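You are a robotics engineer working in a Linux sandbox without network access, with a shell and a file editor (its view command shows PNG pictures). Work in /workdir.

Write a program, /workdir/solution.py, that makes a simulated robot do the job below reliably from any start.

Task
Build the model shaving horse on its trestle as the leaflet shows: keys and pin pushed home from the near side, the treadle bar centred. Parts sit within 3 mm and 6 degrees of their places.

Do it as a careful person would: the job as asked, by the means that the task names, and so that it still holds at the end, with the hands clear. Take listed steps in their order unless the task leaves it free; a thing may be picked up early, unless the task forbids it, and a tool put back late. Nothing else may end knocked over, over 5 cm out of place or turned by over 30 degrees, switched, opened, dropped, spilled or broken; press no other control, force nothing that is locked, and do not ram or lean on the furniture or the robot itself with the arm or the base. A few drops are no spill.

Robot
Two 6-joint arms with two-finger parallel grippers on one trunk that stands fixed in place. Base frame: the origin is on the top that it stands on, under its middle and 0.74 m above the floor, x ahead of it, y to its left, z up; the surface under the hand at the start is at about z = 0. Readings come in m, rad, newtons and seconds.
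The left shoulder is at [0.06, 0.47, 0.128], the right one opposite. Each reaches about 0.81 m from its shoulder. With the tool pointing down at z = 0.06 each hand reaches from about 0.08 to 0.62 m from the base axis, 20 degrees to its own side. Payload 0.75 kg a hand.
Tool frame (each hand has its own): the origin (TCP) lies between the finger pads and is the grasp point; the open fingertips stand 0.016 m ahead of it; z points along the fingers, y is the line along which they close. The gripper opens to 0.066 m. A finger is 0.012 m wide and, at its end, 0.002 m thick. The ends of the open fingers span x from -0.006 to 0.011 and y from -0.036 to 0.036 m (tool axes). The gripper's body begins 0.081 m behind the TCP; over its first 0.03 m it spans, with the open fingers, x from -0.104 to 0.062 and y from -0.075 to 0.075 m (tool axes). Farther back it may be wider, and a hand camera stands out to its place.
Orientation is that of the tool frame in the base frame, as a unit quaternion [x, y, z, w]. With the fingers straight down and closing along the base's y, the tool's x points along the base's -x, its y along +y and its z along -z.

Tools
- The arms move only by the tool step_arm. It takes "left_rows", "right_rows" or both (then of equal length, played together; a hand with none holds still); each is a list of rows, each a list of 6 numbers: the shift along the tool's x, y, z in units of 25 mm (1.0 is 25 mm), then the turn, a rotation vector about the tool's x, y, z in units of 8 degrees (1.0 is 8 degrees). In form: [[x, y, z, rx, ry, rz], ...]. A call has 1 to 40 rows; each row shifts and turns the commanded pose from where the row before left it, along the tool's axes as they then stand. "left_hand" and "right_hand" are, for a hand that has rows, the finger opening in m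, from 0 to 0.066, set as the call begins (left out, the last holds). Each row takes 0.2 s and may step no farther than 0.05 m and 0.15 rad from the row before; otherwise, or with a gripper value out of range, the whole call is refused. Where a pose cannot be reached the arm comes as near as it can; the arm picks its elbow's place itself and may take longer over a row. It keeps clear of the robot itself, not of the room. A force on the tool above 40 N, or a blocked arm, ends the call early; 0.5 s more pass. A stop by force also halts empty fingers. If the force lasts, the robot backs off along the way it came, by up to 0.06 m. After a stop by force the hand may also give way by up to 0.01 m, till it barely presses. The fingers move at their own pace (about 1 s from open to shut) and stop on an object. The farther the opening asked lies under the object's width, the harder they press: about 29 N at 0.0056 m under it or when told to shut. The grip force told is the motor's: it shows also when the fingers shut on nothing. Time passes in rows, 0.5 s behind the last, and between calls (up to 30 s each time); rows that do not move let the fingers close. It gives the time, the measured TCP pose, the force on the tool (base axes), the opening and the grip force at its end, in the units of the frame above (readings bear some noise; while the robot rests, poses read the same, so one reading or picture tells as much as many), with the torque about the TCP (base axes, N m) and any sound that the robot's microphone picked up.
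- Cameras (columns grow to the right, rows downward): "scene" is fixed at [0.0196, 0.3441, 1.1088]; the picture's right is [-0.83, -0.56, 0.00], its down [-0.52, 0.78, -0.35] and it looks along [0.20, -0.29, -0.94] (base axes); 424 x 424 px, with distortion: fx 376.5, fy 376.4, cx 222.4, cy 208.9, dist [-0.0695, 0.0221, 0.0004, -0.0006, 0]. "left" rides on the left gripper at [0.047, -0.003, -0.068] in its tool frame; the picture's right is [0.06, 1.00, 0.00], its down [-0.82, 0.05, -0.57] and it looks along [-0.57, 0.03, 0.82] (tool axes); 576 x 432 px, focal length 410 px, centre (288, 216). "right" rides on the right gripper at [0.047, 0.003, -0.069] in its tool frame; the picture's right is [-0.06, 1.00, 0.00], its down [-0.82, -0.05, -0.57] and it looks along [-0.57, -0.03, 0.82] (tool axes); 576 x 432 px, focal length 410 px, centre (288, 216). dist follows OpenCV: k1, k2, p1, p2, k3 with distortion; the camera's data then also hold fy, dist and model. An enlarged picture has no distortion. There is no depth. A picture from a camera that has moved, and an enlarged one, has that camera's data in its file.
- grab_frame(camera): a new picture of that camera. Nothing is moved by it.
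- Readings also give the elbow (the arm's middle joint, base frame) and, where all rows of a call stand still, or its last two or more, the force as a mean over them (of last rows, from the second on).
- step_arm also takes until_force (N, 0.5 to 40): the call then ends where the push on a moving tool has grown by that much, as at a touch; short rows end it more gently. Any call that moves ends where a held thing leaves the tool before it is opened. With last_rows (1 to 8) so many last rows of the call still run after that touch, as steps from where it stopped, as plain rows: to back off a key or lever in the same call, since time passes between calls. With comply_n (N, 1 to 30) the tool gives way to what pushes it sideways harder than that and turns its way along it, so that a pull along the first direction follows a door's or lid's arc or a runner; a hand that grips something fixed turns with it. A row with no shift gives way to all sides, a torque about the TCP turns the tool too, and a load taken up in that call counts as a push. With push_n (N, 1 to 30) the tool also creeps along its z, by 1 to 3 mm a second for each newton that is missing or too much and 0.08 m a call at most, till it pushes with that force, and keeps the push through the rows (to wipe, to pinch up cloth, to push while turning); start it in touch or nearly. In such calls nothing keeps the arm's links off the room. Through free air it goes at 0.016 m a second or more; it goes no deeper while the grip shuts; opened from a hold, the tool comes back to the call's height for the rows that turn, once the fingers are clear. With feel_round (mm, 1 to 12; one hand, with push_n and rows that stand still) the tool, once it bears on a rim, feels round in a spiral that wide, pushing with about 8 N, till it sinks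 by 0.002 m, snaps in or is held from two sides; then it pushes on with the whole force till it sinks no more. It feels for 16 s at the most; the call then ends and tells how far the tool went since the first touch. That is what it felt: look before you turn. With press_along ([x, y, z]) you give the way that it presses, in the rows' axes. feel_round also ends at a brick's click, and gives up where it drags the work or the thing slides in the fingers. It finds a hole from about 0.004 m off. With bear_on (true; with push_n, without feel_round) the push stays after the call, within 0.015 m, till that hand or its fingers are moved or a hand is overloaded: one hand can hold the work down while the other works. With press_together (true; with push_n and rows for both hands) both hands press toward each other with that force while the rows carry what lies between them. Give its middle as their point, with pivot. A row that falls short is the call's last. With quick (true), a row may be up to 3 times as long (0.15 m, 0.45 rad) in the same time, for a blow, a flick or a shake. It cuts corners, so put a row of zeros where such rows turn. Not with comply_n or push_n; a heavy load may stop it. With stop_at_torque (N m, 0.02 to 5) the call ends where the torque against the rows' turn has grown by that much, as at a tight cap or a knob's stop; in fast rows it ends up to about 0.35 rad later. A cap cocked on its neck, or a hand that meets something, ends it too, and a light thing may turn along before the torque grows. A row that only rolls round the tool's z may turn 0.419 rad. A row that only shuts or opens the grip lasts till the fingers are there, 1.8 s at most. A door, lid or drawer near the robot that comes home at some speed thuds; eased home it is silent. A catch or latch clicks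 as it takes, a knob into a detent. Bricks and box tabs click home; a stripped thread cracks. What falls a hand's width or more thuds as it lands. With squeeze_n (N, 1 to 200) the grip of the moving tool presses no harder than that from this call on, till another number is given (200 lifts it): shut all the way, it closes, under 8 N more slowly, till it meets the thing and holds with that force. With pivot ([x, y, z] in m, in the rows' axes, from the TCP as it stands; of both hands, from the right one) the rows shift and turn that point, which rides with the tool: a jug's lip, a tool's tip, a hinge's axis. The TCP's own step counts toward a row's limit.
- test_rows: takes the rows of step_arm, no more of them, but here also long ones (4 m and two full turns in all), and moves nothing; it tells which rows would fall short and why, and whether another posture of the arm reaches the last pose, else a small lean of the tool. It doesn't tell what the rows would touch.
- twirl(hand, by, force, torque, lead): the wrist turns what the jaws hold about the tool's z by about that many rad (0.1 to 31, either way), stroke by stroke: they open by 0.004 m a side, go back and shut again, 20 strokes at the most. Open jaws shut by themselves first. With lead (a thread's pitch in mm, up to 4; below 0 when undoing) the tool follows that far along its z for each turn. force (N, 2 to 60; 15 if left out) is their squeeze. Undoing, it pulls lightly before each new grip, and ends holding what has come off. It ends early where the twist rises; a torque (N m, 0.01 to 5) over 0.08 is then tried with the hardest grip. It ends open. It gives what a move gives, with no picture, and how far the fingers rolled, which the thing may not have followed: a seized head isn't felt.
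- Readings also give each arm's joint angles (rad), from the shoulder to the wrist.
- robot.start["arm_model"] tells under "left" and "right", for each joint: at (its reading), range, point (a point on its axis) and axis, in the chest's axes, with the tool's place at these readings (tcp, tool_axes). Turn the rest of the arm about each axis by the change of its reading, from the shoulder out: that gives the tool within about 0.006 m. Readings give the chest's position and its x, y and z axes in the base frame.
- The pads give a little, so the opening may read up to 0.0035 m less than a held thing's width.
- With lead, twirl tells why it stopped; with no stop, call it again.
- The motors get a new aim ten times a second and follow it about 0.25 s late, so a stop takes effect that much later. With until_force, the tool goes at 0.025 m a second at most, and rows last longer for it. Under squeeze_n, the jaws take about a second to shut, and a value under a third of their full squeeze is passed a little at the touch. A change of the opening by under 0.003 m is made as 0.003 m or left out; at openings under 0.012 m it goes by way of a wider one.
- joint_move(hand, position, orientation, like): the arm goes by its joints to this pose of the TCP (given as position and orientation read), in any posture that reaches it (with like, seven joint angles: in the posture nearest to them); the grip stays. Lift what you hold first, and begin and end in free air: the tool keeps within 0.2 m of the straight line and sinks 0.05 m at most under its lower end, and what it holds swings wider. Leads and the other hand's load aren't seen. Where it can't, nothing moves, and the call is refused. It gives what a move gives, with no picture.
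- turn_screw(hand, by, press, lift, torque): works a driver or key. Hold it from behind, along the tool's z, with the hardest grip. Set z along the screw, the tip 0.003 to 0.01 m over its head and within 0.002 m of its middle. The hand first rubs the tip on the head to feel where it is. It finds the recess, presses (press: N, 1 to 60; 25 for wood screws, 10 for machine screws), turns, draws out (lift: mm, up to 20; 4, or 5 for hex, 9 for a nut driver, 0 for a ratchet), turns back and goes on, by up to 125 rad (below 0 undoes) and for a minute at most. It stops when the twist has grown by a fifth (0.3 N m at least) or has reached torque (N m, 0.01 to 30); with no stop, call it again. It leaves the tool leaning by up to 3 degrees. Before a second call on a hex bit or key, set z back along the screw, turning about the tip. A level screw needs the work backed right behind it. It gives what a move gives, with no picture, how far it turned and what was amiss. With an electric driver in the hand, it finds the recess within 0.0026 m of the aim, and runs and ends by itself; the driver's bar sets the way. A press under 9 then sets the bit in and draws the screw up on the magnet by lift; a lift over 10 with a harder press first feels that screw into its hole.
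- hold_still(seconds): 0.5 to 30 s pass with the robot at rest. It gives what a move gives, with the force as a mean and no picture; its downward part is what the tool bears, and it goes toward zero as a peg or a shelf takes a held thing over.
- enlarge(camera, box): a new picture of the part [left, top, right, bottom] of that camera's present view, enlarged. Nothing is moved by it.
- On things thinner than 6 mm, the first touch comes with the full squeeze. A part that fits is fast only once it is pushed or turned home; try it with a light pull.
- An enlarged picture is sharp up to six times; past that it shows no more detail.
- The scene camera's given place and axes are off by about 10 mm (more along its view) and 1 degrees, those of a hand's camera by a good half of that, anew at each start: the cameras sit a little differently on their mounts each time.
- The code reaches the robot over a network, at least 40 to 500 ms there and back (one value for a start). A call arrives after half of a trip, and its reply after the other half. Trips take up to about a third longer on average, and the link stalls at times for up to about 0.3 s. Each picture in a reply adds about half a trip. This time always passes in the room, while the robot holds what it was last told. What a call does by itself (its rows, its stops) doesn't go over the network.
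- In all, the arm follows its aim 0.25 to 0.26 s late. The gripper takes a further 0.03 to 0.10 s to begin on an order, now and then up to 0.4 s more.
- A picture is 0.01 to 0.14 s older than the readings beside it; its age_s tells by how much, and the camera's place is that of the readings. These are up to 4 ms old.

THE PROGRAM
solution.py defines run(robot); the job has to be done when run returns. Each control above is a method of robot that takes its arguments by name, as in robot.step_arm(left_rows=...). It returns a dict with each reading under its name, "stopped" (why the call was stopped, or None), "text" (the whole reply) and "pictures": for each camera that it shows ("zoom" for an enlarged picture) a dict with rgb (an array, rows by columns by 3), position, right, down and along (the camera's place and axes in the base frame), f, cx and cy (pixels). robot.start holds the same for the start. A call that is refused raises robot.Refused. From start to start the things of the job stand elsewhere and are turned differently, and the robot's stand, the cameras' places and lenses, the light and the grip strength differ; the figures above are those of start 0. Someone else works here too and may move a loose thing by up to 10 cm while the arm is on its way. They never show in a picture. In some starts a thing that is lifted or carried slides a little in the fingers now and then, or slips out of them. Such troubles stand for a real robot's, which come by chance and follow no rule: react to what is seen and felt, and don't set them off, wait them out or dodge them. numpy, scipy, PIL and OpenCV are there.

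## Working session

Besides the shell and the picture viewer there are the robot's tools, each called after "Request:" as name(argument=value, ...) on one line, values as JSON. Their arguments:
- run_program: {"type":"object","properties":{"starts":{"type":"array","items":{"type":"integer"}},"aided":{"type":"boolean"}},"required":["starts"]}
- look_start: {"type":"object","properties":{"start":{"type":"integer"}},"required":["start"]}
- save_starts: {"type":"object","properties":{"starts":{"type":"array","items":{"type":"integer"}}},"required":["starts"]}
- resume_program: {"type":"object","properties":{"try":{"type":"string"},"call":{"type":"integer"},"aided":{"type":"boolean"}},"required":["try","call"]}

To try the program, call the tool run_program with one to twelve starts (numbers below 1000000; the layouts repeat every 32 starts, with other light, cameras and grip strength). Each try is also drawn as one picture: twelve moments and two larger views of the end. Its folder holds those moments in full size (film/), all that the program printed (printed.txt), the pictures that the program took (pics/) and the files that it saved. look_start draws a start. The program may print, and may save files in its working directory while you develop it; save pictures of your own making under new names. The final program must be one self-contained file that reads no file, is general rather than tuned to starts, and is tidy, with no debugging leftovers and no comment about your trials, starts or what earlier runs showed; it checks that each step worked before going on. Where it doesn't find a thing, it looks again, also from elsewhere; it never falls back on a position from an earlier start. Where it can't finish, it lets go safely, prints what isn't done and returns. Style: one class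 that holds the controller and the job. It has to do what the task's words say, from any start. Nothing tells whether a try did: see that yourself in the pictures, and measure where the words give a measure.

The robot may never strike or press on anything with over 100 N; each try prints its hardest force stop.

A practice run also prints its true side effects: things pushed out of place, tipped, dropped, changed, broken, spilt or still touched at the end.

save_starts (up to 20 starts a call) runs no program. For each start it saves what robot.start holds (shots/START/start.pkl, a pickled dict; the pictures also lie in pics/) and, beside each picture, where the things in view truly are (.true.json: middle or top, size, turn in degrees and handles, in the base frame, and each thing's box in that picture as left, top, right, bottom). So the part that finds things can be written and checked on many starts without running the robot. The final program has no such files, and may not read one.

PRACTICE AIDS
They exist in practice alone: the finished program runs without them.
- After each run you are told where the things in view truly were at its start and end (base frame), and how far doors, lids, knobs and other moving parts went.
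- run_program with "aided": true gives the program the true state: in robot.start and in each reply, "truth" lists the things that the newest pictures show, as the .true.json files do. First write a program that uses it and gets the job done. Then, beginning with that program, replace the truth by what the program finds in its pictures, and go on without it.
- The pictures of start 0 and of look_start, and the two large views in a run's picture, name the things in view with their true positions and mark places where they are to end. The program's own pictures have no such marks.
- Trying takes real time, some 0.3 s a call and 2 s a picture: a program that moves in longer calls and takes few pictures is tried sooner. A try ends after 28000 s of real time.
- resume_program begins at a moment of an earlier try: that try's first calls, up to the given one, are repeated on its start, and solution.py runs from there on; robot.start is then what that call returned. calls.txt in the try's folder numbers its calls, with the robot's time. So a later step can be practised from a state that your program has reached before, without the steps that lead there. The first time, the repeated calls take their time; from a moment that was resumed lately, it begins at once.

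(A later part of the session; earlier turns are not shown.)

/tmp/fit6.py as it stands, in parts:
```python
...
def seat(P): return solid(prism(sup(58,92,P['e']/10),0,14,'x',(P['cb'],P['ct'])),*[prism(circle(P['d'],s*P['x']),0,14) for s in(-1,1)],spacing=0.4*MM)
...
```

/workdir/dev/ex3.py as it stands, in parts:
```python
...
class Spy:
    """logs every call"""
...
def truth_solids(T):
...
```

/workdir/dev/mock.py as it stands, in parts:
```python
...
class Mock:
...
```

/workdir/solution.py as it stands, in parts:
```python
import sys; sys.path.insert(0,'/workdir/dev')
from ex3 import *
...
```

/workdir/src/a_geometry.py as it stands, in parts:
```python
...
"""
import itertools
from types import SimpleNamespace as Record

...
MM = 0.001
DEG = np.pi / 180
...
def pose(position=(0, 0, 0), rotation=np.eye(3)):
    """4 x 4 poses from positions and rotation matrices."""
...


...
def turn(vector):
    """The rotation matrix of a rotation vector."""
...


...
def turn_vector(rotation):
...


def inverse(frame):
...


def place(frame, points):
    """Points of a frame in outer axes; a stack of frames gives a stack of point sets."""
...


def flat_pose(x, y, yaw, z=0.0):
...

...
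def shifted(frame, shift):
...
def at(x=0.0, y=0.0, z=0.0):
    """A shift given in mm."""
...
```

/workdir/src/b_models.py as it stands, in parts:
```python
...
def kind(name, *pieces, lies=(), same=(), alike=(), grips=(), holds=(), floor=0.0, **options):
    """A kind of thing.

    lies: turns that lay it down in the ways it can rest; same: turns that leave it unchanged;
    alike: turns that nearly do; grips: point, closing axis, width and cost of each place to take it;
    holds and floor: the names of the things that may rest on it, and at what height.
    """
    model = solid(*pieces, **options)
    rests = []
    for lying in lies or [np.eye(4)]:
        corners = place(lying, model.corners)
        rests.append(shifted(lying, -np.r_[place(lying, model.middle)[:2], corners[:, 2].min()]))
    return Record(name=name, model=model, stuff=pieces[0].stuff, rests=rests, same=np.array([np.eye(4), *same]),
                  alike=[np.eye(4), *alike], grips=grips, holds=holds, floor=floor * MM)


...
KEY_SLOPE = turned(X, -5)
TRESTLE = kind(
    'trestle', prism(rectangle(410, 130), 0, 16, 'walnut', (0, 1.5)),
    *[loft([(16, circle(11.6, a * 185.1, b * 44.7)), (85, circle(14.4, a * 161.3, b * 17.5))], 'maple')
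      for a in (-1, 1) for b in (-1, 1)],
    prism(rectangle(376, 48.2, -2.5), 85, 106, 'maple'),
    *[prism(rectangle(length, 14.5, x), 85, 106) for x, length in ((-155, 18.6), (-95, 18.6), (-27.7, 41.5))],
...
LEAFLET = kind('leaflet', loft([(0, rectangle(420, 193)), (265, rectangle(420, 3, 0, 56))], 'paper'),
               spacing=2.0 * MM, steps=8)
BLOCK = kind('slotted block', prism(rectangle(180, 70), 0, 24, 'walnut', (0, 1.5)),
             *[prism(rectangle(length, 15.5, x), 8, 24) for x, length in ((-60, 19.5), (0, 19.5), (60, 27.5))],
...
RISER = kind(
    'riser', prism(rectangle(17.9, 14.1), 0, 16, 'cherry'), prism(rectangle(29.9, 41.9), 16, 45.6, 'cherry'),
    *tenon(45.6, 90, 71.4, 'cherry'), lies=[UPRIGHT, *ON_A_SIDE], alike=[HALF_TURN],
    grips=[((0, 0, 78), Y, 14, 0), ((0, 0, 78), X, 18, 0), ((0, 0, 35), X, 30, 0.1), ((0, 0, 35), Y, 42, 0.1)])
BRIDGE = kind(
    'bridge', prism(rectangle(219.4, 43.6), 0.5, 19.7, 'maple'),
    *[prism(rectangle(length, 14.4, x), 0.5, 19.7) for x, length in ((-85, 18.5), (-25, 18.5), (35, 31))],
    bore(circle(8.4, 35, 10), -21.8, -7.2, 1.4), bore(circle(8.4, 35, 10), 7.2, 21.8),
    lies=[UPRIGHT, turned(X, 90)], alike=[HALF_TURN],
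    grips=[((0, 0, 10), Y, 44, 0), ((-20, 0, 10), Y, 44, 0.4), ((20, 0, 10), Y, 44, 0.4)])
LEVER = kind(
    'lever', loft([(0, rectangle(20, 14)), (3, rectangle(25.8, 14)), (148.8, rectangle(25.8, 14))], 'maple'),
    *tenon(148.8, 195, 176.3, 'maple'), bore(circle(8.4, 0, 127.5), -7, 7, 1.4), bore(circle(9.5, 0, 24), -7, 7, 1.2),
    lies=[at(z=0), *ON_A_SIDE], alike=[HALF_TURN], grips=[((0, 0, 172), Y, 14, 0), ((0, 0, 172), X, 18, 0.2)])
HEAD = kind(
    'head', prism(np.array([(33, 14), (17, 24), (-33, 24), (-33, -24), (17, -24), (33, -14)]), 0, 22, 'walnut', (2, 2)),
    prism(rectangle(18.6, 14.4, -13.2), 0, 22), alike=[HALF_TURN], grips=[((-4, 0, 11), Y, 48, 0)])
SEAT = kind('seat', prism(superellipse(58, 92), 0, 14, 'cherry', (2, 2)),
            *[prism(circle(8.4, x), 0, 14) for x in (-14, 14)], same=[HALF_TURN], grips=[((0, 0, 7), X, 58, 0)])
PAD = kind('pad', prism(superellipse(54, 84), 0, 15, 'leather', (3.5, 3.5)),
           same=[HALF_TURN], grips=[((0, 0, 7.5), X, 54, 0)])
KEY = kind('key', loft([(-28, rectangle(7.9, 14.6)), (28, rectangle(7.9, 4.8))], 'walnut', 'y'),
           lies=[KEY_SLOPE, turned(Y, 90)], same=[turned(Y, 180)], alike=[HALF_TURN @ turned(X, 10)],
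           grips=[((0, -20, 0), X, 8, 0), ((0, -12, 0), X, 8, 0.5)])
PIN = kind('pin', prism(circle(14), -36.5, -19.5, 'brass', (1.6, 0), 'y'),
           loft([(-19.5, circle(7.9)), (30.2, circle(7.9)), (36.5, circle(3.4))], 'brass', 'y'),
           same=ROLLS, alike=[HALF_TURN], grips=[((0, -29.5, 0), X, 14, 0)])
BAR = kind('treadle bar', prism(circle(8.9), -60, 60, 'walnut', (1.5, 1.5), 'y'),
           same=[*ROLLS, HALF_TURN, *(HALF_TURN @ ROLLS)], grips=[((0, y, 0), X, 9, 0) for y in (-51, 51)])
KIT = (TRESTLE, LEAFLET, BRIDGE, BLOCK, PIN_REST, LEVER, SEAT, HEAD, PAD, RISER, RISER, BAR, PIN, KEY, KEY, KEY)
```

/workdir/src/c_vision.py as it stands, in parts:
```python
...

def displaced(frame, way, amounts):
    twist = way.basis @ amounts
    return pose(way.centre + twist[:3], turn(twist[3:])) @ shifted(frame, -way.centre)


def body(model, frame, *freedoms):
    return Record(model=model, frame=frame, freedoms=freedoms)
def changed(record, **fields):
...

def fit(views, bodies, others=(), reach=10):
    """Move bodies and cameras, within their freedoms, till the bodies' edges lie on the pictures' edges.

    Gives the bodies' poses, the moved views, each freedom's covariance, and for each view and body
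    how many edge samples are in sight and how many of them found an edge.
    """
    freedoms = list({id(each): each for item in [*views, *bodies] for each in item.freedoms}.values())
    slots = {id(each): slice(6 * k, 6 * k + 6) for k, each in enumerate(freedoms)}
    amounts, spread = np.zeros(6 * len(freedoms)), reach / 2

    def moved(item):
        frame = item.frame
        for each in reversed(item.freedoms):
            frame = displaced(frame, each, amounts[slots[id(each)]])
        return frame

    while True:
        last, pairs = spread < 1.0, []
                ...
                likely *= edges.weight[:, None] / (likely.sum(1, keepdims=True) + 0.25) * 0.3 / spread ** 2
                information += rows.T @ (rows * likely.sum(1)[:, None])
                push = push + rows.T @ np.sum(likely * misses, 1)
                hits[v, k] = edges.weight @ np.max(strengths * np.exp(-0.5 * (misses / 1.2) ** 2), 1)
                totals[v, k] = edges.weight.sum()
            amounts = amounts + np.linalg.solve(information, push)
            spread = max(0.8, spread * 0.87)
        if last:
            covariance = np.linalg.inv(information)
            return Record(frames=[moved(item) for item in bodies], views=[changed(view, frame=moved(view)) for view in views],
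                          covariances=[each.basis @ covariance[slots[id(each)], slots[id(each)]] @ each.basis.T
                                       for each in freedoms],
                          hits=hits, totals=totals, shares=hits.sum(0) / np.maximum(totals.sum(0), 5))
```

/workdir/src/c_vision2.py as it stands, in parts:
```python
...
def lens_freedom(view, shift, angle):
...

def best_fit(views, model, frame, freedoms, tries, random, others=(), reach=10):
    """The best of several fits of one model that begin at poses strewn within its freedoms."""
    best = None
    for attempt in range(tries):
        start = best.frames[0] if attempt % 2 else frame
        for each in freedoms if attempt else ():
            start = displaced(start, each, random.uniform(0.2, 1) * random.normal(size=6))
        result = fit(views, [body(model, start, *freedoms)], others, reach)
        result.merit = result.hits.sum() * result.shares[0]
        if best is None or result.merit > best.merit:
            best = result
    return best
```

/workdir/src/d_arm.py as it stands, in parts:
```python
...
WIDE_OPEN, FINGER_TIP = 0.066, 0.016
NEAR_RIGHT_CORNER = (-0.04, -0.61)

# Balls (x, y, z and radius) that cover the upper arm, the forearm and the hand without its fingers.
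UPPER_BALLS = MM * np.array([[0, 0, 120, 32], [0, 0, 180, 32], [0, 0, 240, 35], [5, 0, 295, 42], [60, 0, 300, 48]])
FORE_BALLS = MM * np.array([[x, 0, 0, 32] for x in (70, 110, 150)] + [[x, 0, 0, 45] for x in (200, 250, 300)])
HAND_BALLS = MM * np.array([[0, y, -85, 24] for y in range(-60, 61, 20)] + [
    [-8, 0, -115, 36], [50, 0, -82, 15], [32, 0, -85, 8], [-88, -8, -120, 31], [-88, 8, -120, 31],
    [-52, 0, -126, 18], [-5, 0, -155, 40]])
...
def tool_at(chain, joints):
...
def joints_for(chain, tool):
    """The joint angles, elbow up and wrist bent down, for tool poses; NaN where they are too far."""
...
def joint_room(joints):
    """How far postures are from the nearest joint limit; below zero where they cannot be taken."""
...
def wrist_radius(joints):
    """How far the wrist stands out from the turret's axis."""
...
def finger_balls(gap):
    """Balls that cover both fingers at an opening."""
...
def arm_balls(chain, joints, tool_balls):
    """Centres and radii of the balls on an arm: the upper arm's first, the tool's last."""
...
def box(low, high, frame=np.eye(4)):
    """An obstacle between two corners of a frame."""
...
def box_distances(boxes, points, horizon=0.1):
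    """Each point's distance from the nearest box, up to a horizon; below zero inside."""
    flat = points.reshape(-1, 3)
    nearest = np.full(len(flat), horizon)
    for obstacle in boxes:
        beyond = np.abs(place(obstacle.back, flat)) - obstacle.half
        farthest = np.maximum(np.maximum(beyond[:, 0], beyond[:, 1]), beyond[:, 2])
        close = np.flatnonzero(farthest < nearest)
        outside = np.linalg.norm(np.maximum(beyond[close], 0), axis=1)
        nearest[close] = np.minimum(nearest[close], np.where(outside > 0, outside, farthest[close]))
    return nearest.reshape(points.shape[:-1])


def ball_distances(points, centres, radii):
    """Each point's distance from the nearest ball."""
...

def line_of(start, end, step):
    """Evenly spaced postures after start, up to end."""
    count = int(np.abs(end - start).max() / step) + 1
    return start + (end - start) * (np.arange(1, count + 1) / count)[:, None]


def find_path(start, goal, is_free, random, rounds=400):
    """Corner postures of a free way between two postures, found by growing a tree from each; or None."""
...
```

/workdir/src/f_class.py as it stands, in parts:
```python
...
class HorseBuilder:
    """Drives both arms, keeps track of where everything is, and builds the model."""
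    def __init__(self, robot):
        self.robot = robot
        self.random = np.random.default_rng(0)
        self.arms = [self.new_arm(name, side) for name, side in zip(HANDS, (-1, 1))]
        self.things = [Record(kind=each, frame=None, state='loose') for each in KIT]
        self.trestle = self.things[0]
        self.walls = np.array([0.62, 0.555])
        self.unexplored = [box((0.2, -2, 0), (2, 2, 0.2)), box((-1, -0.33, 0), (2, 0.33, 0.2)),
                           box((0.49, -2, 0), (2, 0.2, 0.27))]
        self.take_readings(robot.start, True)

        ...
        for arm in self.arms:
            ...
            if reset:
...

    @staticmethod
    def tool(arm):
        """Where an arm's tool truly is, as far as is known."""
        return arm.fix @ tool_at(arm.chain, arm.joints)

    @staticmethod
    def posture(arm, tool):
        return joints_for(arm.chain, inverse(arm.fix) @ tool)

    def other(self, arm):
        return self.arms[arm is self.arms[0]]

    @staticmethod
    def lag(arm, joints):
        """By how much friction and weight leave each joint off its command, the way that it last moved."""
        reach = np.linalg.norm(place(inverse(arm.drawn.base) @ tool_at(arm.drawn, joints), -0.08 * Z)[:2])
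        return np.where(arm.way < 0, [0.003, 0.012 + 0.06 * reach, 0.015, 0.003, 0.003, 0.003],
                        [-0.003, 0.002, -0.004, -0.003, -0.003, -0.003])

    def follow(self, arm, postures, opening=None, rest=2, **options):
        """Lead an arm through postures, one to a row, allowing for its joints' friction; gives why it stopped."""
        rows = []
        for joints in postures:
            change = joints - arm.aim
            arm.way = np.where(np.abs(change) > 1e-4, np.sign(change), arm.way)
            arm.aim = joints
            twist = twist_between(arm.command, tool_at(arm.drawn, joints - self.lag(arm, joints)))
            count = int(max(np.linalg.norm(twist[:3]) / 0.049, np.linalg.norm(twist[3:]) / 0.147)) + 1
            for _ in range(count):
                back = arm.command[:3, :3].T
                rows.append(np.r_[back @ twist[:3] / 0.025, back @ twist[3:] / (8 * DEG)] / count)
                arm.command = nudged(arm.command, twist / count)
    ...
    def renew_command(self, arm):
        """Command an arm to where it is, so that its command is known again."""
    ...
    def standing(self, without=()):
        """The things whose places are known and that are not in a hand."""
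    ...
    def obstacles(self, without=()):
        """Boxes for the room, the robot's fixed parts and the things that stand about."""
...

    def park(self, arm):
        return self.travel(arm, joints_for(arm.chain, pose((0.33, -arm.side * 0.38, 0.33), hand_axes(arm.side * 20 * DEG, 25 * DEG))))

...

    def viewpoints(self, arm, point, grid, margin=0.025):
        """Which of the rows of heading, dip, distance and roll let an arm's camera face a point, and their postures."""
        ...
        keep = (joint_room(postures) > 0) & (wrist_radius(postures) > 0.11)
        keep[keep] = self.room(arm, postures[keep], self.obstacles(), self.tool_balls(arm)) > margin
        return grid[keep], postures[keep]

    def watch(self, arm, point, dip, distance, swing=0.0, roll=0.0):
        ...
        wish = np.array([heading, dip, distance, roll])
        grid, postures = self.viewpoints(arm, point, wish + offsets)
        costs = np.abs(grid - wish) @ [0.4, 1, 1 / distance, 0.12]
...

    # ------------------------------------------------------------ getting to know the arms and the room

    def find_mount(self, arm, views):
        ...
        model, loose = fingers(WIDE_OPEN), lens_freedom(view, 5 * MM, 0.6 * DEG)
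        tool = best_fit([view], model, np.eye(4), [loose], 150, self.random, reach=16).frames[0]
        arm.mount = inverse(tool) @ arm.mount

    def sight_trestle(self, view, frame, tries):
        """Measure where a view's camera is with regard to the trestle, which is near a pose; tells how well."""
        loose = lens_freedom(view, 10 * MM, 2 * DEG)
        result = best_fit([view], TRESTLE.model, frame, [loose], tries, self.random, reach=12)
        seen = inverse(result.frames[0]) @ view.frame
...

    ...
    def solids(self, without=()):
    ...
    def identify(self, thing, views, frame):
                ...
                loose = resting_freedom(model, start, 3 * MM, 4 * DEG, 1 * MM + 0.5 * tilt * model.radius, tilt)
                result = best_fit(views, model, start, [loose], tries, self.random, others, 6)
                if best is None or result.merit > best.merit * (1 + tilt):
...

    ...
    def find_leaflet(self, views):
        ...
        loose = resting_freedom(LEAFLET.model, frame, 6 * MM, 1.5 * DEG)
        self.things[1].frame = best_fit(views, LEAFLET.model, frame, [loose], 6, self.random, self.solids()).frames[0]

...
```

```bash
cd /workdir
python3 - <<'E'
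p='/workdir/src/c_vision.py'; s=open(p).read()
s=s.replace("def fit(views, bodies, others=(), reach=10):","def fit(views, bodies, others=(), reach=10, start=None):")
s=s.replace("    amounts, spread = np.zeros(6 * len(freedoms)), reach / 2\n","    amounts, spread = np.zeros(6 * len(freedoms)) if start is None else start, reach / 2\n")
old=s[s.index("            covariance = np.linalg.inv(information)"):]
new='''            covariance = np.linalg.inv(information)
            share = hits.sum() / max(totals.sum(), 5)
            return Record(frames=[moved(item) for item in bodies], views=[changed(view, frame=moved(view)) for view in views],
                          covariances=[each.basis @ covariance[slots[id(each)], slots[id(each)]] @ each.basis.T
                                       for each in freedoms],
                          amounts=amounts, hits=hits, shares=hits.sum(0) / np.maximum(totals.sum(0), 5), share=share,
                          merit=hits.sum() * share - 0.25 * amounts @ amounts)


def best_fit(views, bodies, others=(), reach=10, tries=1, enough=1.0):
    """The best of several fits that begin at poses strewn within the freedoms, or the first that is good enough."""
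    random, best = np.random.default_rng(1), fit(views, bodies, others, reach)
    for attempt in range(1, tries):
        if best.share >= enough:
            break
        start = best.amounts * (attempt % 2) + random.uniform(0.2, 1.2) * random.normal(size=len(best.amounts))
        best = max(best, fit(views, bodies, others, reach, start), key=lambda result: result.merit)
    return best
'''
s=s.replace(old,new)
s=s.replace('''def displaced(frame, way, amounts):
    twist = way.basis @ amounts
    return pose(way.centre + twist[:3], turn(twist[3:])) @ shifted(frame, -way.centre)


''','')
s=s.replace('''            frame = displaced(frame, each, amounts[slots[id(each)]])
''','''            twist = each.basis @ amounts[slots[id(each)]]
            frame = pose(each.centre + twist[:3], turn(twist[3:])) @ shifted(frame, -each.centre)
''')
open(p,'w').write(s)
p='/workdir/src/c_vision2.py'; s=open(p).read()
s=s[:s.index("\n\ndef best_fit")]
open(p,'w').write(s)
p='/workdir/src/f_class.py'; s=open(p).read()
s=s.replace("best_fit([view], model, np.eye(4), [loose], 150, self.random, reach=16)","best_fit([view], [body(model, np.eye(4), loose)], reach=16, tries=150)")
s=s.replace("best_fit([view], TRESTLE.model, frame, [loose], tries, self.random, reach=12)","best_fit([view], [body(TRESTLE.model, frame, loose)], reach=12, tries=tries)")
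s=s.replace("lens_freedom(view, 10 * MM, 2 * DEG)","lens_freedom(view, 10 * MM, 2.5 * DEG)")
s=s.replace("best_fit(views, LEAFLET.model, frame, [loose], 6, self.random, self.solids())","best_fit(views, [body(LEAFLET.model, frame, loose)], self.solids(), tries=6)")
s=s.replace("best_fit(views, model, start, [loose], tries, self.random, others, 6)","best_fit(views, [body(model, start, loose)], others, 6, tries)")
i=s.index("    # ------------------------------------------------------------ getting to know")
open('/workdir/src/g_survey.py','w').write('\n'+s[i:]); s=s[:i-1]
old=s[s.index("    @staticmethod\n    def tool_balls"):s.index("    def park")]
new='''    @staticmethod
    def tool_balls(arm):
        """Balls that cover a hand and what it holds, in the tool's frame."""
        balls = [HAND_BALLS, finger_balls(arm.gap)]
        if arm.load:
            balls.append(np.c_[place(arm.grip, arm.load.kind.balls[:, :3]), arm.load.kind.balls[:, 3]])
        return np.concatenate(balls)

    def balls(self, arm, joints=None):
        return arm_balls(arm.chain, arm.joints if joints is None else joints, self.tool_balls(arm))

    def travel(self, arm, goal, opening=None, step=0.08):
        """Take an arm to a posture through free air; tells whether it got there."""
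        boxes, balls, beside = self.obstacles(), self.tool_balls(arm), self.balls(self.other(arm))
        if opening is not None:
            balls = np.r_[balls, finger_balls(opening)]
        ends = np.array([arm.joints, goal])
        rooms = free_room(arm.chain, ends, balls, boxes, beside)

        def is_free(postures):
            nearness = np.abs(postures[:, None] - ends).max(-1)
            wanted = np.minimum(0.025, (rooms - 0.003 + 0.06 * nearness).min(1))
            return (free_room(arm.chain, postures, balls, boxes, beside) > wanted) & (wrist_radius(postures) > 0.1)

        path = find_path(arm.joints, goal, is_free, self.random)
        if path is None:
            return False
        arm.aim, arm.fix = arm.joints, np.eye(4)
        return not self.follow(arm, np.concatenate([line_of(a, b, step) for a, b in zip([arm.joints] + path, path)]), opening)

'''
s=s.replace(old,new)
s=s.replace("keep[keep] = self.room(arm, postures[keep], self.obstacles(), self.tool_balls(arm)) > margin","keep[keep] = free_room(arm.chain, postures[keep], self.tool_balls(arm), self.obstacles(), beside) > 0.025")
s=s.replace("def viewpoints(self, arm, point, grid, margin=0.025):","def viewpoints(self, arm, point, grid, beside):")
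s=s.replace("self.viewpoints(arm, point, wish + offsets)","self.viewpoints(arm, point, wish + offsets, self.balls(self.other(arm)))")
open(p,'w').write(s)

p='/workdir/src/d_arm.py'; s=open(p).read()
s=s.replace('''def line_of(''','''def free_room(chain, postures, tool_balls, boxes, beside=None, padding=0.0):
    """For each posture, the least distance from an arm to boxes, to itself and to balls beside it.

    All but the fingers count as thicker by the padding.
    """
    centres, radii = arm_balls(chain, postures, tool_balls)
    distances = box_distances(boxes, centres)
    if beside:
        distances = np.minimum(distances, ball_distances(centres, *beside) - 0.015)
    distances[..., :len(UPPER_BALLS) + len(FORE_BALLS) + len(HAND_BALLS)] -= padding
    own = np.linalg.norm(centres[..., -len(tool_balls):, None, :] - centres[..., None, :3, :], axis=-1).min(-1) - 0.05
    return np.minimum((distances - radii).min(-1), (own - tool_balls[:, 3]).min(-1))


def line_of(''',1)
s=s.replace('''    nearest = np.full(len(flat), horizon)
    for obstacle in boxes:
''','''    nearest = np.full(len(flat), horizon)
    for obstacle in boxes if len(flat) else ():
''')
s+='''

@functools.cache
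def grips_on(name):
    """The tool's poses in a part's frame for all ways to take it, with their widths and costs."""
    kind = next(each for each in KIT if each.name == name)
    boxes, grips = [box(*ends) for ends in kind.model.bounds], []
    for (point, axis, width, cost), side, angle, back in itertools.product(
            kind.grips, (1, -1), np.arange(0, 360, 15) * DEG, (0, 6, 9.5, 12)):
        along = np.cos(angle) * np.roll(axis, 1) + np.sin(angle) * np.roll(axis, 2)
        tool = pose((point - along * back) * MM, np.c_[np.cross(side * axis, along), side * axis, along])
        balls = np.r_[HAND_BALLS + [0, 0, 0, 8 * MM], finger_balls(width * MM + 2 * MM)]
        if np.all(box_distances(boxes, place(tool, balls[:, :3])) > balls[:, 3]):
            grips.append((tool, width * MM, cost + 0.6 * (back / 12) ** 2))
    return Record(**dict(zip(('tools', 'widths', 'costs'), map(np.array, zip(*grips)))))


def opening_for(width):
    return min(width + 14 * MM, WIDE_OPEN)
'''
open(p,'w').write(s)
p='/workdir/src/a_geometry.py'; s=open(p).read()
s=s.replace("import itertools\n","import functools\nimport itertools\n")
s+='''

def covering_balls(model):
    """Balls (x, y, z and radius) that together hold a model."""
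    balls = []
    for low, high in model.bounds:
        counts = np.ceil((high - low) / np.clip((high - low).min(), 8 * MM, 0.12 * model.radius + 8 * MM) - 0.01)
        cell = (high - low) / counts
        balls += [[*low + (np.array(index) + 0.5) * cell, np.linalg.norm(cell) / 2] for index in np.ndindex(*counts.astype(int))]
    return np.array(balls)
'''
open(p,'w').write(s)
p='/workdir/src/b_models.py'; s=open(p).read()
s=s.replace("holds=holds, floor=floor * MM)","holds=holds, floor=floor * MM,\n                  balls=covering_balls(model) if grips else None)")
s+='''

def step(kind, on, seat, way, *gates, flips=()):
    """A step of the leaflet: a part goes to its seat on an earlier step's part (0 is the trestle).

    It gets there along a way, and meets a new hole at each of the gates, given as distances from its seat.
    """
    return Record(kind=kind, on=on, seat=seat, way=way, gates=np.array(gates) * MM)


LEAFLET_STEPS = (
    step(RISER, 0, at(-155, 0, 90), -Z, 16), step(RISER, 0, at(-95, 0, 90), -Z, 16),
    step(BRIDGE, 0, at(-70, 0, 135.3), -Z, 44.2),
    step(KEY, 1, at(0, 3, 70.3) @ KEY_SLOPE, Y, 38), step(KEY, 2, at(0, 3, 70.3) @ KEY_SLOPE, Y, 38),
    step(LEVER, 0, at(-34.4, 0, 16), -Z, 139, 90), step(PIN, 3, at(35, -2.3, 10), Y, 56),
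    step(BAR, 6, at(0, 0, 24), Y, 67), step(HEAD, 6, at(13.2, 0, 148.8), -Z, 46.2),
    step(KEY, 6, at(0, 3, 175.3) @ KEY_SLOPE, Y, 38),
    step(SEAT, 0, at(130, 0, 106), -Z, 22), step(PAD, 0, at(130, 0, 120), -Z, 8))
'''
open(p,'w').write(s)
E
cat > src/h_plan.py <<'E'

    # ------------------------------------------------------------ choosing grips

    @staticmethod
    def passes(tools, lead):
        """The tool's poses at a place, where it holds the part a lead away from there, and drawn back empty."""
        return np.stack([tools, shifted(tools, lead), shifted(tools, lead / 2), tools @ at(z=-55)])

    def ease(self, arm, tools, lead):
        """The postures for using the tool at some poses, and a cost that is endless where they cannot be taken."""
        postures = joints_for(arm.chain, self.passes(tools, lead))
        room = np.minimum(joint_room(postures), 5 * (np.nan_to_num(wrist_radius(postures)) - 0.11)).min(0)
        smooth = np.abs(postures - postures[0]).max((0, -1)) < 0.9
        costs = 0.04 / (np.abs(room) + 0.03) + 1.2 * (1 + tools[..., 2, 2])
        return postures, np.where((room > 0.02) & smooth, costs, np.inf)

    def grip_costs(self, arm, thing, frames, lead, boxes, which=slice(None)):
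        """For each pose of a part and each grip, the cost of taking it or leaving it there."""
        grips = grips_on(thing.kind.name)
        postures, costs = self.ease(arm, frames[:, None] @ grips.tools[which], lead)
        for width in np.unique(grips.widths[which]):
            balls = np.r_[HAND_BALLS, finger_balls(opening_for(width))]
            for stage in range(len(postures)):
                chosen = np.isfinite(costs) & (grips.widths[which] == width)
                room = free_room(arm.chain, postures[stage][chosen], balls, boxes, padding=8 * MM)
                costs[chosen] += np.where(room > 0.8 * MM, 1 * MM / (np.abs(room) + 0.5 * MM), np.inf)
        return costs

    def goals(self, step):
        """The poses in which a step's part is in its place, and for each the way by which it gets there."""
        base = self.built[step.on].frame
        ways = (1, -1) if step.kind is BAR else (1,)
        return [(base @ step.seat @ step.kind.same, side * base[:3, :3] @ step.way) for side in ways]

    def finishing_grips(self, thing, step):
        """For each arm and grip, the cost of bringing a part to its place, and the best goal and way for it."""
        boxes, table = self.obstacles([thing]), []
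        for arm in self.arms:
            options = [(goal, way, costs) for goals, way in self.goals(step) for goal, costs in zip(
                goals, self.grip_costs(arm, thing, goals, -way * (step.gates[0] + STANDOFF), boxes))]
            costs = np.array([option[2] for option in options])
            table.append(Record(costs=costs.min(0) + grips_on(thing.kind.name).costs,
                                ends=[options[k][:2] for k in costs.argmin(0)]))
        return table

    def free_spots(self, thing):
        """Poses in which a part could be laid down on the table with room all round."""
        grid = np.mgrid[0.08:0.56:0.02, -0.46:0.47:0.04, 0.012:0.013].reshape(3, -1).T
        room = box_distances(self.obstacles([thing])[1:], grid, 0.3)
        frames = []
        for rest in thing.kind.rests:
            extent = np.linalg.norm(place(rest, thing.kind.model.corners)[:, :2], axis=1).max()
            frames += [flat_pose(x, y, yaw * DEG) @ rest for x, y, _ in grid[room > extent + 12 * MM] for yaw in range(0, 360, 20)]
        return np.array(frames)

    def best_spots(self, thing, legs):
        """The spot to lay a part down at that is cheapest for all the legs, each an arm and its grips' costs.

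        Gives the cost, the pose and each leg's grip.
        """
        spots, boxes, grips = self.free_spots(thing), self.obstacles([thing]), grips_on(thing.kind.name)
        choices = [np.argsort(costs)[:min(40, np.isfinite(costs).sum())] for _, costs in legs]
        if not all(len(which) for which in choices):
            return np.inf, None, None
        spots, rough = spots[self.random.permutation(len(spots))[:4000]], 0.0
        for (arm, costs), which in zip(legs, choices):
            tools = spots[:, None] @ grips.tools[which]
            each = np.full(tools.shape[:2], np.inf)
            level = (np.abs(tools[..., 2, 1]) < 0.2) & (tools[..., 2, 2] < -0.3) & (joint_room(joints_for(arm.chain, tools)) > 0)
            each[level] = self.ease(arm, tools[level], LIFT)[1]
            rough = rough + (each + costs[which]).min(1)
            spots, rough = spots[np.isfinite(rough)], rough[np.isfinite(rough)]
        if not len(spots):
            return np.inf, None, None
        spots = spots[np.argsort(rough + self.random.uniform(0, 0.6, len(rough)))[:60]]
        tables = [self.grip_costs(arm, thing, spots, LIFT, boxes, which) + costs[which] for (arm, costs), which in zip(legs, choices)]
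        totals = sum(table.min(1) for table in tables)
        best = totals.argmin()
        return totals[best], spots[best], [which[table[best].argmin()] for which, table in zip(choices, tables)]

    def plan(self, thing, finishing):
        """The arm and grip to take a part with, and the spot to lay it down at if it must be taken anew."""
        boxes, grips = self.obstacles([thing]), grips_on(thing.kind.name)
        taking = [self.grip_costs(arm, thing, thing.frame[None], LIFT, boxes)[0] for arm in self.arms]
        direct = np.array([costs + table.costs for costs, table in zip(taking, finishing)])
        side, grip = np.unravel_index(direct.argmin(), direct.shape)
        best = Record(cost=direct.min(), arm=self.arms[side], grip=grip, spot=None)
        if best.cost > 6:
            for (arm, costs), (second, table) in itertools.product(zip(self.arms, taking), zip(self.arms, finishing)):
                cost, spot, chosen = self.best_spots(thing, [(arm, costs + grips.costs), (second, table.costs)])
                if cost + 1 < best.cost:
                    best = Record(cost=cost + 1, arm=arm, grip=chosen[0], spot=spot)
        return best
E
python3 - <<'E'
p='/workdir/src/d_arm.py'; s=open(p).read()
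s=s.replace("NEAR_RIGHT_CORNER = (-0.04, -0.61)\n","NEAR_RIGHT_CORNER = (-0.04, -0.61)\nSTANDOFF, LIFT = 0.025, 0.045 * Z\n")
open(p,'w').write(s)
p='/workdir/src/f_class.py'; s=open(p).read()
s=s.replace("        self.trestle = self.things[0]\n","        self.trestle = self.things[0]\n        self.built = [self.trestle]\n")
open(p,'w').write(s)
E
cat > /tmp/p.py <<'E'
import sys; sys.path.insert(0,'/workdir/dev')
from ex3 import *
from mock import Mock
def known(n):
    m=Mock(n); e=HorseBuilder(m); e.unexplored=[]; S=truth_solids(m.start['truth']); e.walls=np.array([0.72,0.62])
    for th in e.things:
        c=[s for s in S if s[0] is th.kind]
        if c: th.frame=c[0][1]; S=[s for s in S if s is not c[0]]
    T={t.kind.name:t for t in e.things}
    if T['lever'].frame is None: T['lever'].frame=T['slotted block'].frame@at(60,0,8)
    if T['leaflet'].frame is not None: e.walls[0]=T['leaflet'].frame[0,3]+0.11
    return e
if __name__=='__main__':
  for n in map(int,sys.argv[1:]):
    e=known(n); o=[]; t0=time.time()
    for st in LEAFLET_STEPS:
        th=[t for t in e.things if t.kind is st.kind and t.state=='loose']; th=sorted(th,key=lambda t:t.frame is None)[0]
        fin=e.finishing_grips(th,st)
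        s=f"{st.kind.name[:3]}[{fin[0].costs.min():.1f},{fin[1].costs.min():.1f}]".replace('inf','-')
        if th.frame is not None:
            p=e.plan(th,fin); s+=f"{p.arm.name[0]}{p.cost:.0f}"+('' if p.spot is None else f"@{p.spot[0,3]*100:.0f},{p.spot[1,3]*100:.0f}")
        o.append(s); th.frame=e.built[st.on].frame@st.seat; th.state='built'; e.built.append(th)
    print(n,' '.join(o),f'{time.time()-t0:.0f}s',flush=True)
E
export OMP_NUM_THREADS=1 OPENBLAS_NUM_THREADS=1; (timeout 570 python3 /tmp/p.py 0 4 16 18 25 > /tmp/o1 2>&1 &  timeout 570 python3 /tmp/p.py 19 26 31 20 11 > /tmp/o2 2>&1; wait); cat /tmp/o1 /tmp/o2
```

```text
0 ris[0.2,0.8]l0 ris[0.2,0.6]l1 bri[0.3,0.7]l2 key[1.1,-]linf key[1.1,-]linf lev[0.4,0.9]l1 pin[1.1,-]r5@48,-2 tre[-,-]linf hea[0.4,0.5]r1 key[1.5,-]r6@20,6 sea[-,1.1]r2 pad[-,0.5]linf 4s
4 ris[0.2,0.8]l2 ris[0.2,0.6]l0 bri[0.3,0.7]l1 key[1.1,-]r5@24,2 key[1.1,-]r5@24,2 lev[0.5,0.7]l1 pin[0.9,-]linf tre[-,-]linf hea[0.4,0.5]l2 key[1.4,-]linf sea[-,1.1]r2 pad[-,0.5]l6@22,-2 4s
16 ris[0.2,0.9]l0 ris[0.3,0.7]l3@42,14 bri[0.4,0.7]l1 key[1.3,-]linf key[1.4,-]linf lev[0.4,0.7]l1 pin[-,-]linf tre[0.7,-]linf hea[0.5,0.6]r2 key[1.8,-]r6@36,2 sea[-,1.2]linf pad[-,0.6]linf 5s
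18 ris[0.2,1.2]l1 ris[0.2,0.8]l1 bri[0.3,0.7]l1 key[1.1,-]r5@26,-2 key[1.1,-]r5@26,-2 lev[0.4,0.9]l1 pin[1.0,1.4]r2 tre[-,-]linf hea[0.4,0.7]r4@22,-2 key[1.4,-]r7@24,-2 sea[-,1.1]r3 pad[-,0.5]l5@22,-6 5s
25 ris[0.6,0.2]linf ris[0.4,0.2]r2 bri[0.5,0.4]l4 key[-,1.1]r2 key[-,1.2]r2 lev[0.5,0.6]l1 pin[0.8,-]linf tre[1.0,-]linf hea[0.5,0.4]linf key[-,1.8]r3 sea[1.1,-]linf pad[0.5,-]linf 3s
19 ris[0.2,2.0]l1 ris[0.2,0.8]linf bri[0.3,1.2]l2 key[1.1,-]r5@30,-2 key[1.2,-]r5@28,2 lev[0.6,1.3]l1 pin[0.8,1.2]r2 tre[1.8,-]linf hea[0.4,0.7]linf key[1.3,-]linf sea[-,1.1]r2 pad[-,0.5]l5@26,2 5s
26 ris[0.8,0.2]l2 ris[0.6,0.2]l2@26,2 bri[0.7,0.3]l2 key[-,1.1]r2 key[-,1.1]r2 lev[0.8,0.4]l2@28,6 pin[-,0.9]r5@40,-34 tre[-,-]linf hea[0.5,0.4]r4@40,-34 key[-,1.6]r3 sea[1.1,-]linf pad[0.5,-]l2 7s
31 ris[0.8,0.2]l2 ris[0.5,0.2]l2 bri[0.6,0.4]l5@24,26 key[-,1.1]r2 key[-,1.3]r2 lev[0.9,0.8]l3@32,10 pin[-,-]linf tre[1.4,-]linf hea[0.6,0.5]r3@42,-26 key[-,-] sea[1.1,-]r5@24,14 pad[0.5,-]l1 6s
20 ris[0.2,0.5]l1 ris[0.3,0.4]l1 bri[0.4,0.5]l2 key[1.2,-]linf key[1.4,-]r5@42,2 lev[0.4,0.4]l1 pin[-,-]linf tre[1.6,-]linf hea[0.5,0.5]r4@42,-14 key[-,-]linf sea[-,1.1]r3 pad[-,0.5]l4@42,-2 5s
11 ris[0.2,2.4]l0 ris[0.2,0.9]l0 bri[0.3,1.3]l3 key[1.1,-]r5@28,2 key[1.1,-]r5@26,2 lev[0.5,1.6]l1 pin[0.8,1.1]r2 tre[-,-]linf hea[0.4,0.7]linf key[1.3,-]r5@26,-2 sea[-,1.1]r2 pad[-,0.5]l4@28,2 5s
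```

```bash
cd /workdir; cat > /tmp/d.py <<'E'
import sys; sys.path.insert(0,'/tmp')
from p import *
from collections import Counter
def why(e,arm,th,frames,lead,show=4):
    g=grips_on(th.kind.name); tools=(frames[:,None]@g.tools).reshape(-1,4,4); W=np.tile(g.widths,len(frames))
    names=['table','front','left','mast','mast2','clut','clut2','baseL','baseR']+[t.kind.name[:5]+str(i) for t in e.standing([th]) for i,_ in enumerate(t.kind.model.bounds)]
    boxes=e.obstacles([th]); P=e.passes(tools,lead)
    # hand-only collisions first
    ok=np.ones(len(tools),bool); 
    for w in np.unique(W):
        b=np.r_[HAND_BALLS+[0,0,0,.008],finger_balls(opening_for(w))]
        for s in range(4):
            i=np.flatnonzero(ok&(W==w)); ok[i]=(box_distances(boxes,place(P[s][i],b[:,:3]))-b[:,3]).min(-1)>0.0008
    Q=joints_for(arm.chain,P[:,ok]); C=Counter()
    for k,i in enumerate(np.flatnonzero(ok)):
        q=Q[:,k]
        if np.isnan(q).any(): C['far']+=1; continue
        v=[f'j{j}{"-+"[u]}' for j in range(6) for u in (0,1) if ((q[:,j]<JOINT_LIMITS[0,j]+.02).any(),(q[:,j]>JOINT_LIMITS[1,j]-.02).any())[u]]
        if (wrist_radius(q)<0.114).any(): v.append('rad')
        if not v and np.abs(q-q[0]).max()>0.9: v=['jump']
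        if not v:
            b=np.r_[HAND_BALLS,finger_balls(opening_for(W[i]))]
            r=[free_room(arm.chain,q,b,[x],padding=.008).min() for x in boxes]
            v=['OK' if min(r)>0.0008 else 'self' if max(r)<=0.0008 else names[int(np.argmin(r))]]
        C[','.join(v)]+=1
    print('  ',arm.name,th.kind.name,'hand-free',ok.sum(),'of',len(ok),C.most_common(7),'OK',C['OK'])
def upto(n,k):
    e=known(n)
    for i,st in enumerate(LEAFLET_STEPS):
        th=[t for t in e.things if t.kind is st.kind and t.state=='loose']; th=sorted(th,key=lambda t:t.frame is None)[0]
        if i==k: return e,th,st
        th.frame=e.built[st.on].frame@st.seat; th.state='built'; e.built.append(th)
if __name__=='__main__':
  for a in sys.argv[1:]:
    n,k,w=a.split(','); e,th,st=upto(int(n),int(k)); print(a)
    for arm in e.arms:
        if w=='g':
            for goals,way in e.goals(st): why(e,arm,th,goals,-way*(st.gates[0]+STANDOFF))
        elif (arm.side<0)==(th.frame[1,3]>0): why(e,arm,th,th.frame[None],LIFT)
E
timeout 500 python3 /tmp/d.py 0,7,g 4,6,g 20,6,g 20,9,g 31,9,g 0,3,p 19,8,p 11,8,p 19,1,p 25,0,p 16,10,p 25,10,p 4,9,p
```

```text
0,7,g
   left treadle bar hand-free 252 of 14784 [('j0+', 156), ('j0+,j2+', 32), ('j0+,j5+', 32), ('j0+,j2+,j3-,j4-', 16), ('j0+,j4-', 16)] OK 0
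   left treadle bar hand-free 0 of 14784 [] OK 0
   right treadle bar hand-free 252 of 14784 [('far', 136), ('j0+', 88), ('j0+,j5+', 16), ('j0+,j1+', 12)] OK 0
   right treadle bar hand-free 0 of 14784 [] OK 0
4,6,g
   left pin hand-free 938 of 4224 [('j0+', 618), ('j0+,j2+,j3-', 92), ('OK', 64), ('far', 40), ('j0+,j2+', 26), ('j0+,j5-', 18), ('j0+,j4+', 16)] OK 64
   right pin hand-free 938 of 4224 [('j0+', 486), ('far', 386), ('j0+,j5-', 26), ('j0+,j5+', 10), ('j0+,j2-', 8), ('j0+,j1+', 8), ('j0+,j5-,j5+', 6)] OK 0
20,6,g
   left pin hand-free 222 of 4224 [('j0+', 118), ('far', 70), ('j0+,j5-', 10), ('j0+,j1+,j4+', 8), ('j0+,j4+', 6), ('j0+,j2+', 4), ('j0+,j5+', 4)] OK 0
   right pin hand-free 222 of 4224 [('j0+', 98), ('far', 86), ('j0+,j4-', 12), ('j0+,j5-', 10), ('j0+,j2+,j3-', 6), ('j0+,j2-,j4+', 4), ('j0+,j3-', 2)] OK 0
20,9,g
   left key hand-free 24 of 768 [('far', 12), ('j0+', 12)] OK 0
   right key hand-free 24 of 768 [('far', 12), ('j0+', 10), ('j0+,j2-', 2)] OK 0
31,9,g
   left key hand-free 24 of 768 [('far', 24)] OK 0
   right key hand-free 24 of 768 [('far', 24)] OK 0
0,3,p
   right key hand-free 8 of 384 [('j2+', 6), ('OK', 2)] OK 2
19,8,p
   right head hand-free 13 of 192 [('j0+,j2+', 13)] OK 0
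11,8,p
   right head hand-free 13 of 192 [('j2+', 13)] OK 0
19,1,p
   left riser hand-free 29 of 644 [('OK', 27), ('far', 2)] OK 27
25,0,p
   left riser hand-free 8 of 644 [('j2+', 8)] OK 0
16,10,p
   right seat hand-free 0 of 192 [] OK 0
25,10,p
   right seat hand-free 0 of 192 [] OK 0
4,9,p
   right key hand-free 0 of 384 [] OK 0
```

```bash
cd /workdir; cat > solution.py <<'E'
import sys; sys.path.insert(0,'/workdir/dev')
from ex3 import *
def run(robot):
    e=HorseBuilder(Spy(robot)); out=[]; rng=np.random.default_rng(0)
    for a in e.arms: e.renew_command(a)
    for a in e.arms: e.park(a)
    e.robot.p([j['range'] for j in robot.start['arm_model']['left']['joints']] if 'joints' in robot.start['arm_model']['left'] else robot.start['arm_model']['left'])
    for k in range(260):
        a=e.arms[k%4==3]
        while True:
            q=rng.uniform([-0.3,-0.8,0.5,-1.5,0.4,-2],[1.2,1.0,2.2,1.5,2.0,2]); mode=k%5
            if mode<3: mid=q.copy(); mid[0]=1.1; q[0]=2.0
            elif mode==3: mid=q.copy(); mid[2]=2.0; q[2]=3.1
            else: mid=q.copy(); q[4]=-0.8 if k%2 else 2.5
            if tool_at(a.drawn,q)[2,3]>-0.02 and tool_at(a.drawn,mid)[2,3]>0.0 and min(wrist_radius(q),wrist_radius(mid))>0.07: break
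        Q=np.r_[np.linspace(a.joints,mid,13)[1:],np.linspace(mid,q,29)[1:]]
        T=np.r_[a.command[None],tool_at(a.drawn,Q)]; D=inverse(T[:-1])@T[1:]
        rows=np.c_[D[:,:3,3]/0.025,turn_vector(D[:,:3,:3])/(8*DEG)]
        try: r=robot.test_rows(**{a.name+'_rows':rows.tolist()})['text']
        except robot.Refused as x: r='REF '+str(x)
        out.append((a.name,mode,Q,r))
    pickle.dump(out,open('lim.pkl','wb'))
E
```

```text
(no output)
```

Request:
run_program(starts=[3])

```text
start 3: the program ran to its end; ended at 71 s after 264 calls; force stops 0; side effects: none; picture: runs/018_start3/film.png
truly, at the start (base frame, m): model trestle middle [0.342, 0.025, 0.064], turned -84.0 degrees; cherry riser middle [0.474, 0.131, 0.045], turned 76.0 degrees; cherry riser middle [0.615, 0.489, 0.045], turned -120.0 degrees; slotted bridge middle [0.362, 0.381, 0.01], turned -96.0 degrees; walnut horse head middle [0.466, -0.236, 0.011], turned 19.0 degrees; brass pivot pin middle [0.346, -0.236, 0.016], turned -91.0 degrees; walnut treadle bar middle [0.348, -0.278, 0.016], turned -91.0 degrees; tapered walnut key middle [0.347, -0.32, 0.017], turned -91.0 degrees; tapered walnut key middle [0.187, -0.346, 0.005], turned 54.0 degrees; tapered walnut key middle [0.455, -0.497, 0.005], turned 89.0 degrees; cherry seat board middle [0.454, -0.371, 0.007], turned -137.0 degrees; green leather seat pad middle [0.232, 0.323, 0.008], turned -16.0 degrees; pin rest middle [0.347, -0.32, 0.007], turned -91.0 degrees; leaflet middle [0.637, -0.144, 0.133], turned -91.0 degrees; slotted block middle [0.447, 0.37, 0.012], turned -90.0 degrees
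truly, at the end (base frame, m): model trestle middle [0.342, 0.025, 0.064], turned -84.0 degrees; cherry riser middle [0.474, 0.131, 0.045], turned 76.0 degrees; cherry riser middle [0.615, 0.489, 0.045], turned -120.0 degrees; slotted bridge middle [0.362, 0.381, 0.01], turned -96.0 degrees; maple lever middle [0.447, 0.31, 0.105], turned -90.0 degrees; walnut horse head middle [0.466, -0.236, 0.011], turned 19.0 degrees; brass pivot pin middle [0.346, -0.236, 0.016], turned -91.0 degrees; walnut treadle bar middle [0.348, -0.278, 0.016], turned -91.0 degrees; tapered walnut key middle [0.347, -0.32, 0.017], turned -91.0 degrees; tapered walnut key middle [0.187, -0.346, 0.005], turned 54.0 degrees; cherry seat board middle [0.454, -0.371, 0.007], turned -137.0 degrees; green leather seat pad middle [0.232, 0.323, 0.008], turned -16.0 degrees; pin rest middle [0.347, -0.32, 0.007], turned -91.0 degrees; slotted block middle [0.447, 0.37, 0.012], turned -90.0 degrees; paint carton middle [0.319, -0.655, 0.01], turned -86.0 degrees; tan card box left front ear middle [0.243, -0.666, 0.002], turned to -0.0 degrees (shut 90.0, open 0.0)
truly, parts that move: tan card box left front ear turns from 90 (shut) to 0 (open) degrees: -0 at the start, -0 to -0 on the way, -0 at the end
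```

```bash
cd /workdir; head -c 700 runs/018*/log.txt; cat > /tmp/v.py <<'E'
import pickle,glob,re,numpy as np
np.set_printoptions(precision=2,suppress=True,linewidth=200)
o=pickle.load(open(glob.glob('/workdir/runs/018*/lim.pkl')[0],'rb'))
for k in (0,1,3,4,9): print(o[k][1],o[k][3][:520],'\n')
E
timeout 60 python3 /tmp/v.py
```

```text
[4 2s] {'at': [0.88087, 0.16354, 0.0, 1.31493, -0.00052, 1.67604, 0.88104], 'range': [[-3.05433, 3.05433], [-1.81514, 1.22173], [0.0, 0.0], [0.03491, 3.10669], [-3.05433, 3.05433], [-1.8326, 2.19911], [-3.05433, 3.05433]], 'point': [[0.06, 0.47, -0.048], [0.06, 0.47, 0.0], [0.06, 0.47, 0.0], [0.1285, 0.387, 0.2863], [0.2552, 0.2334, 0.3048], [0.3186, 0.1566, 0.314], [0.3178, 0.1577, 0.2093]], 'axis': [[0.0, 0.0, -1.0], [0.7712, 0.6365, 0.0], [0.0, 0.0, 0.0], [0.7712, 0.6365, 0.0], [-0.6338, 0.7679, -0.0923], [0.7712, 0.6366, 0.0005], [0.0078, -0.0102, 0.9999]], 'slides': [False, False, False, False, False, False, False], 'tcp': [0.3172, 0.1587, 0.1143], 'tool_axes': [[-1.0, -0.0012, 0.007], 0 left hand would fall short: row 20, 21, 22, 23, 24, 25, 26, 27, 28, 29, 30, 31, 32, 33, 34, 35, 36, 37, 38, 39, 40 (row 20: the arm would meet the robot's body; short by 0.009 m and 0.017 rad; no clear posture reaches the last pose from here) 

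1 left hand would fall short: row 20, 21, 22, 23, 24, 25, 26, 27, 28, 29, 30, 31, 32, 33, 34, 35, 36, 37, 38, 39, 40 (row 20: the arm would meet the robot's body; short by 0.003 m and 0.017 rad; no clear posture reaches the last pose from here; it does with the tool turned by [0.122, -0.105, 0.209] rad about the base axes) 

3 right hand would fall short: row 35, 36, 37, 38, 39, 40 (row 35: the arm would meet the robot's body; short by 0.013 m and 0.035 rad; no clear posture reaches the last pose from here) 

4 left hand would fall short: row 34, 35, 36, 37, 38, 39, 40 (row 34: joint 5 at its end (1 is at the shoulder); short by 0.004 m and 0.035 rad; no clear posture reaches the last pose from here; it does with the tool turned by [-0.209, -0.454, 0.175] rad about the base axes) 

4 every row is in reach 
```

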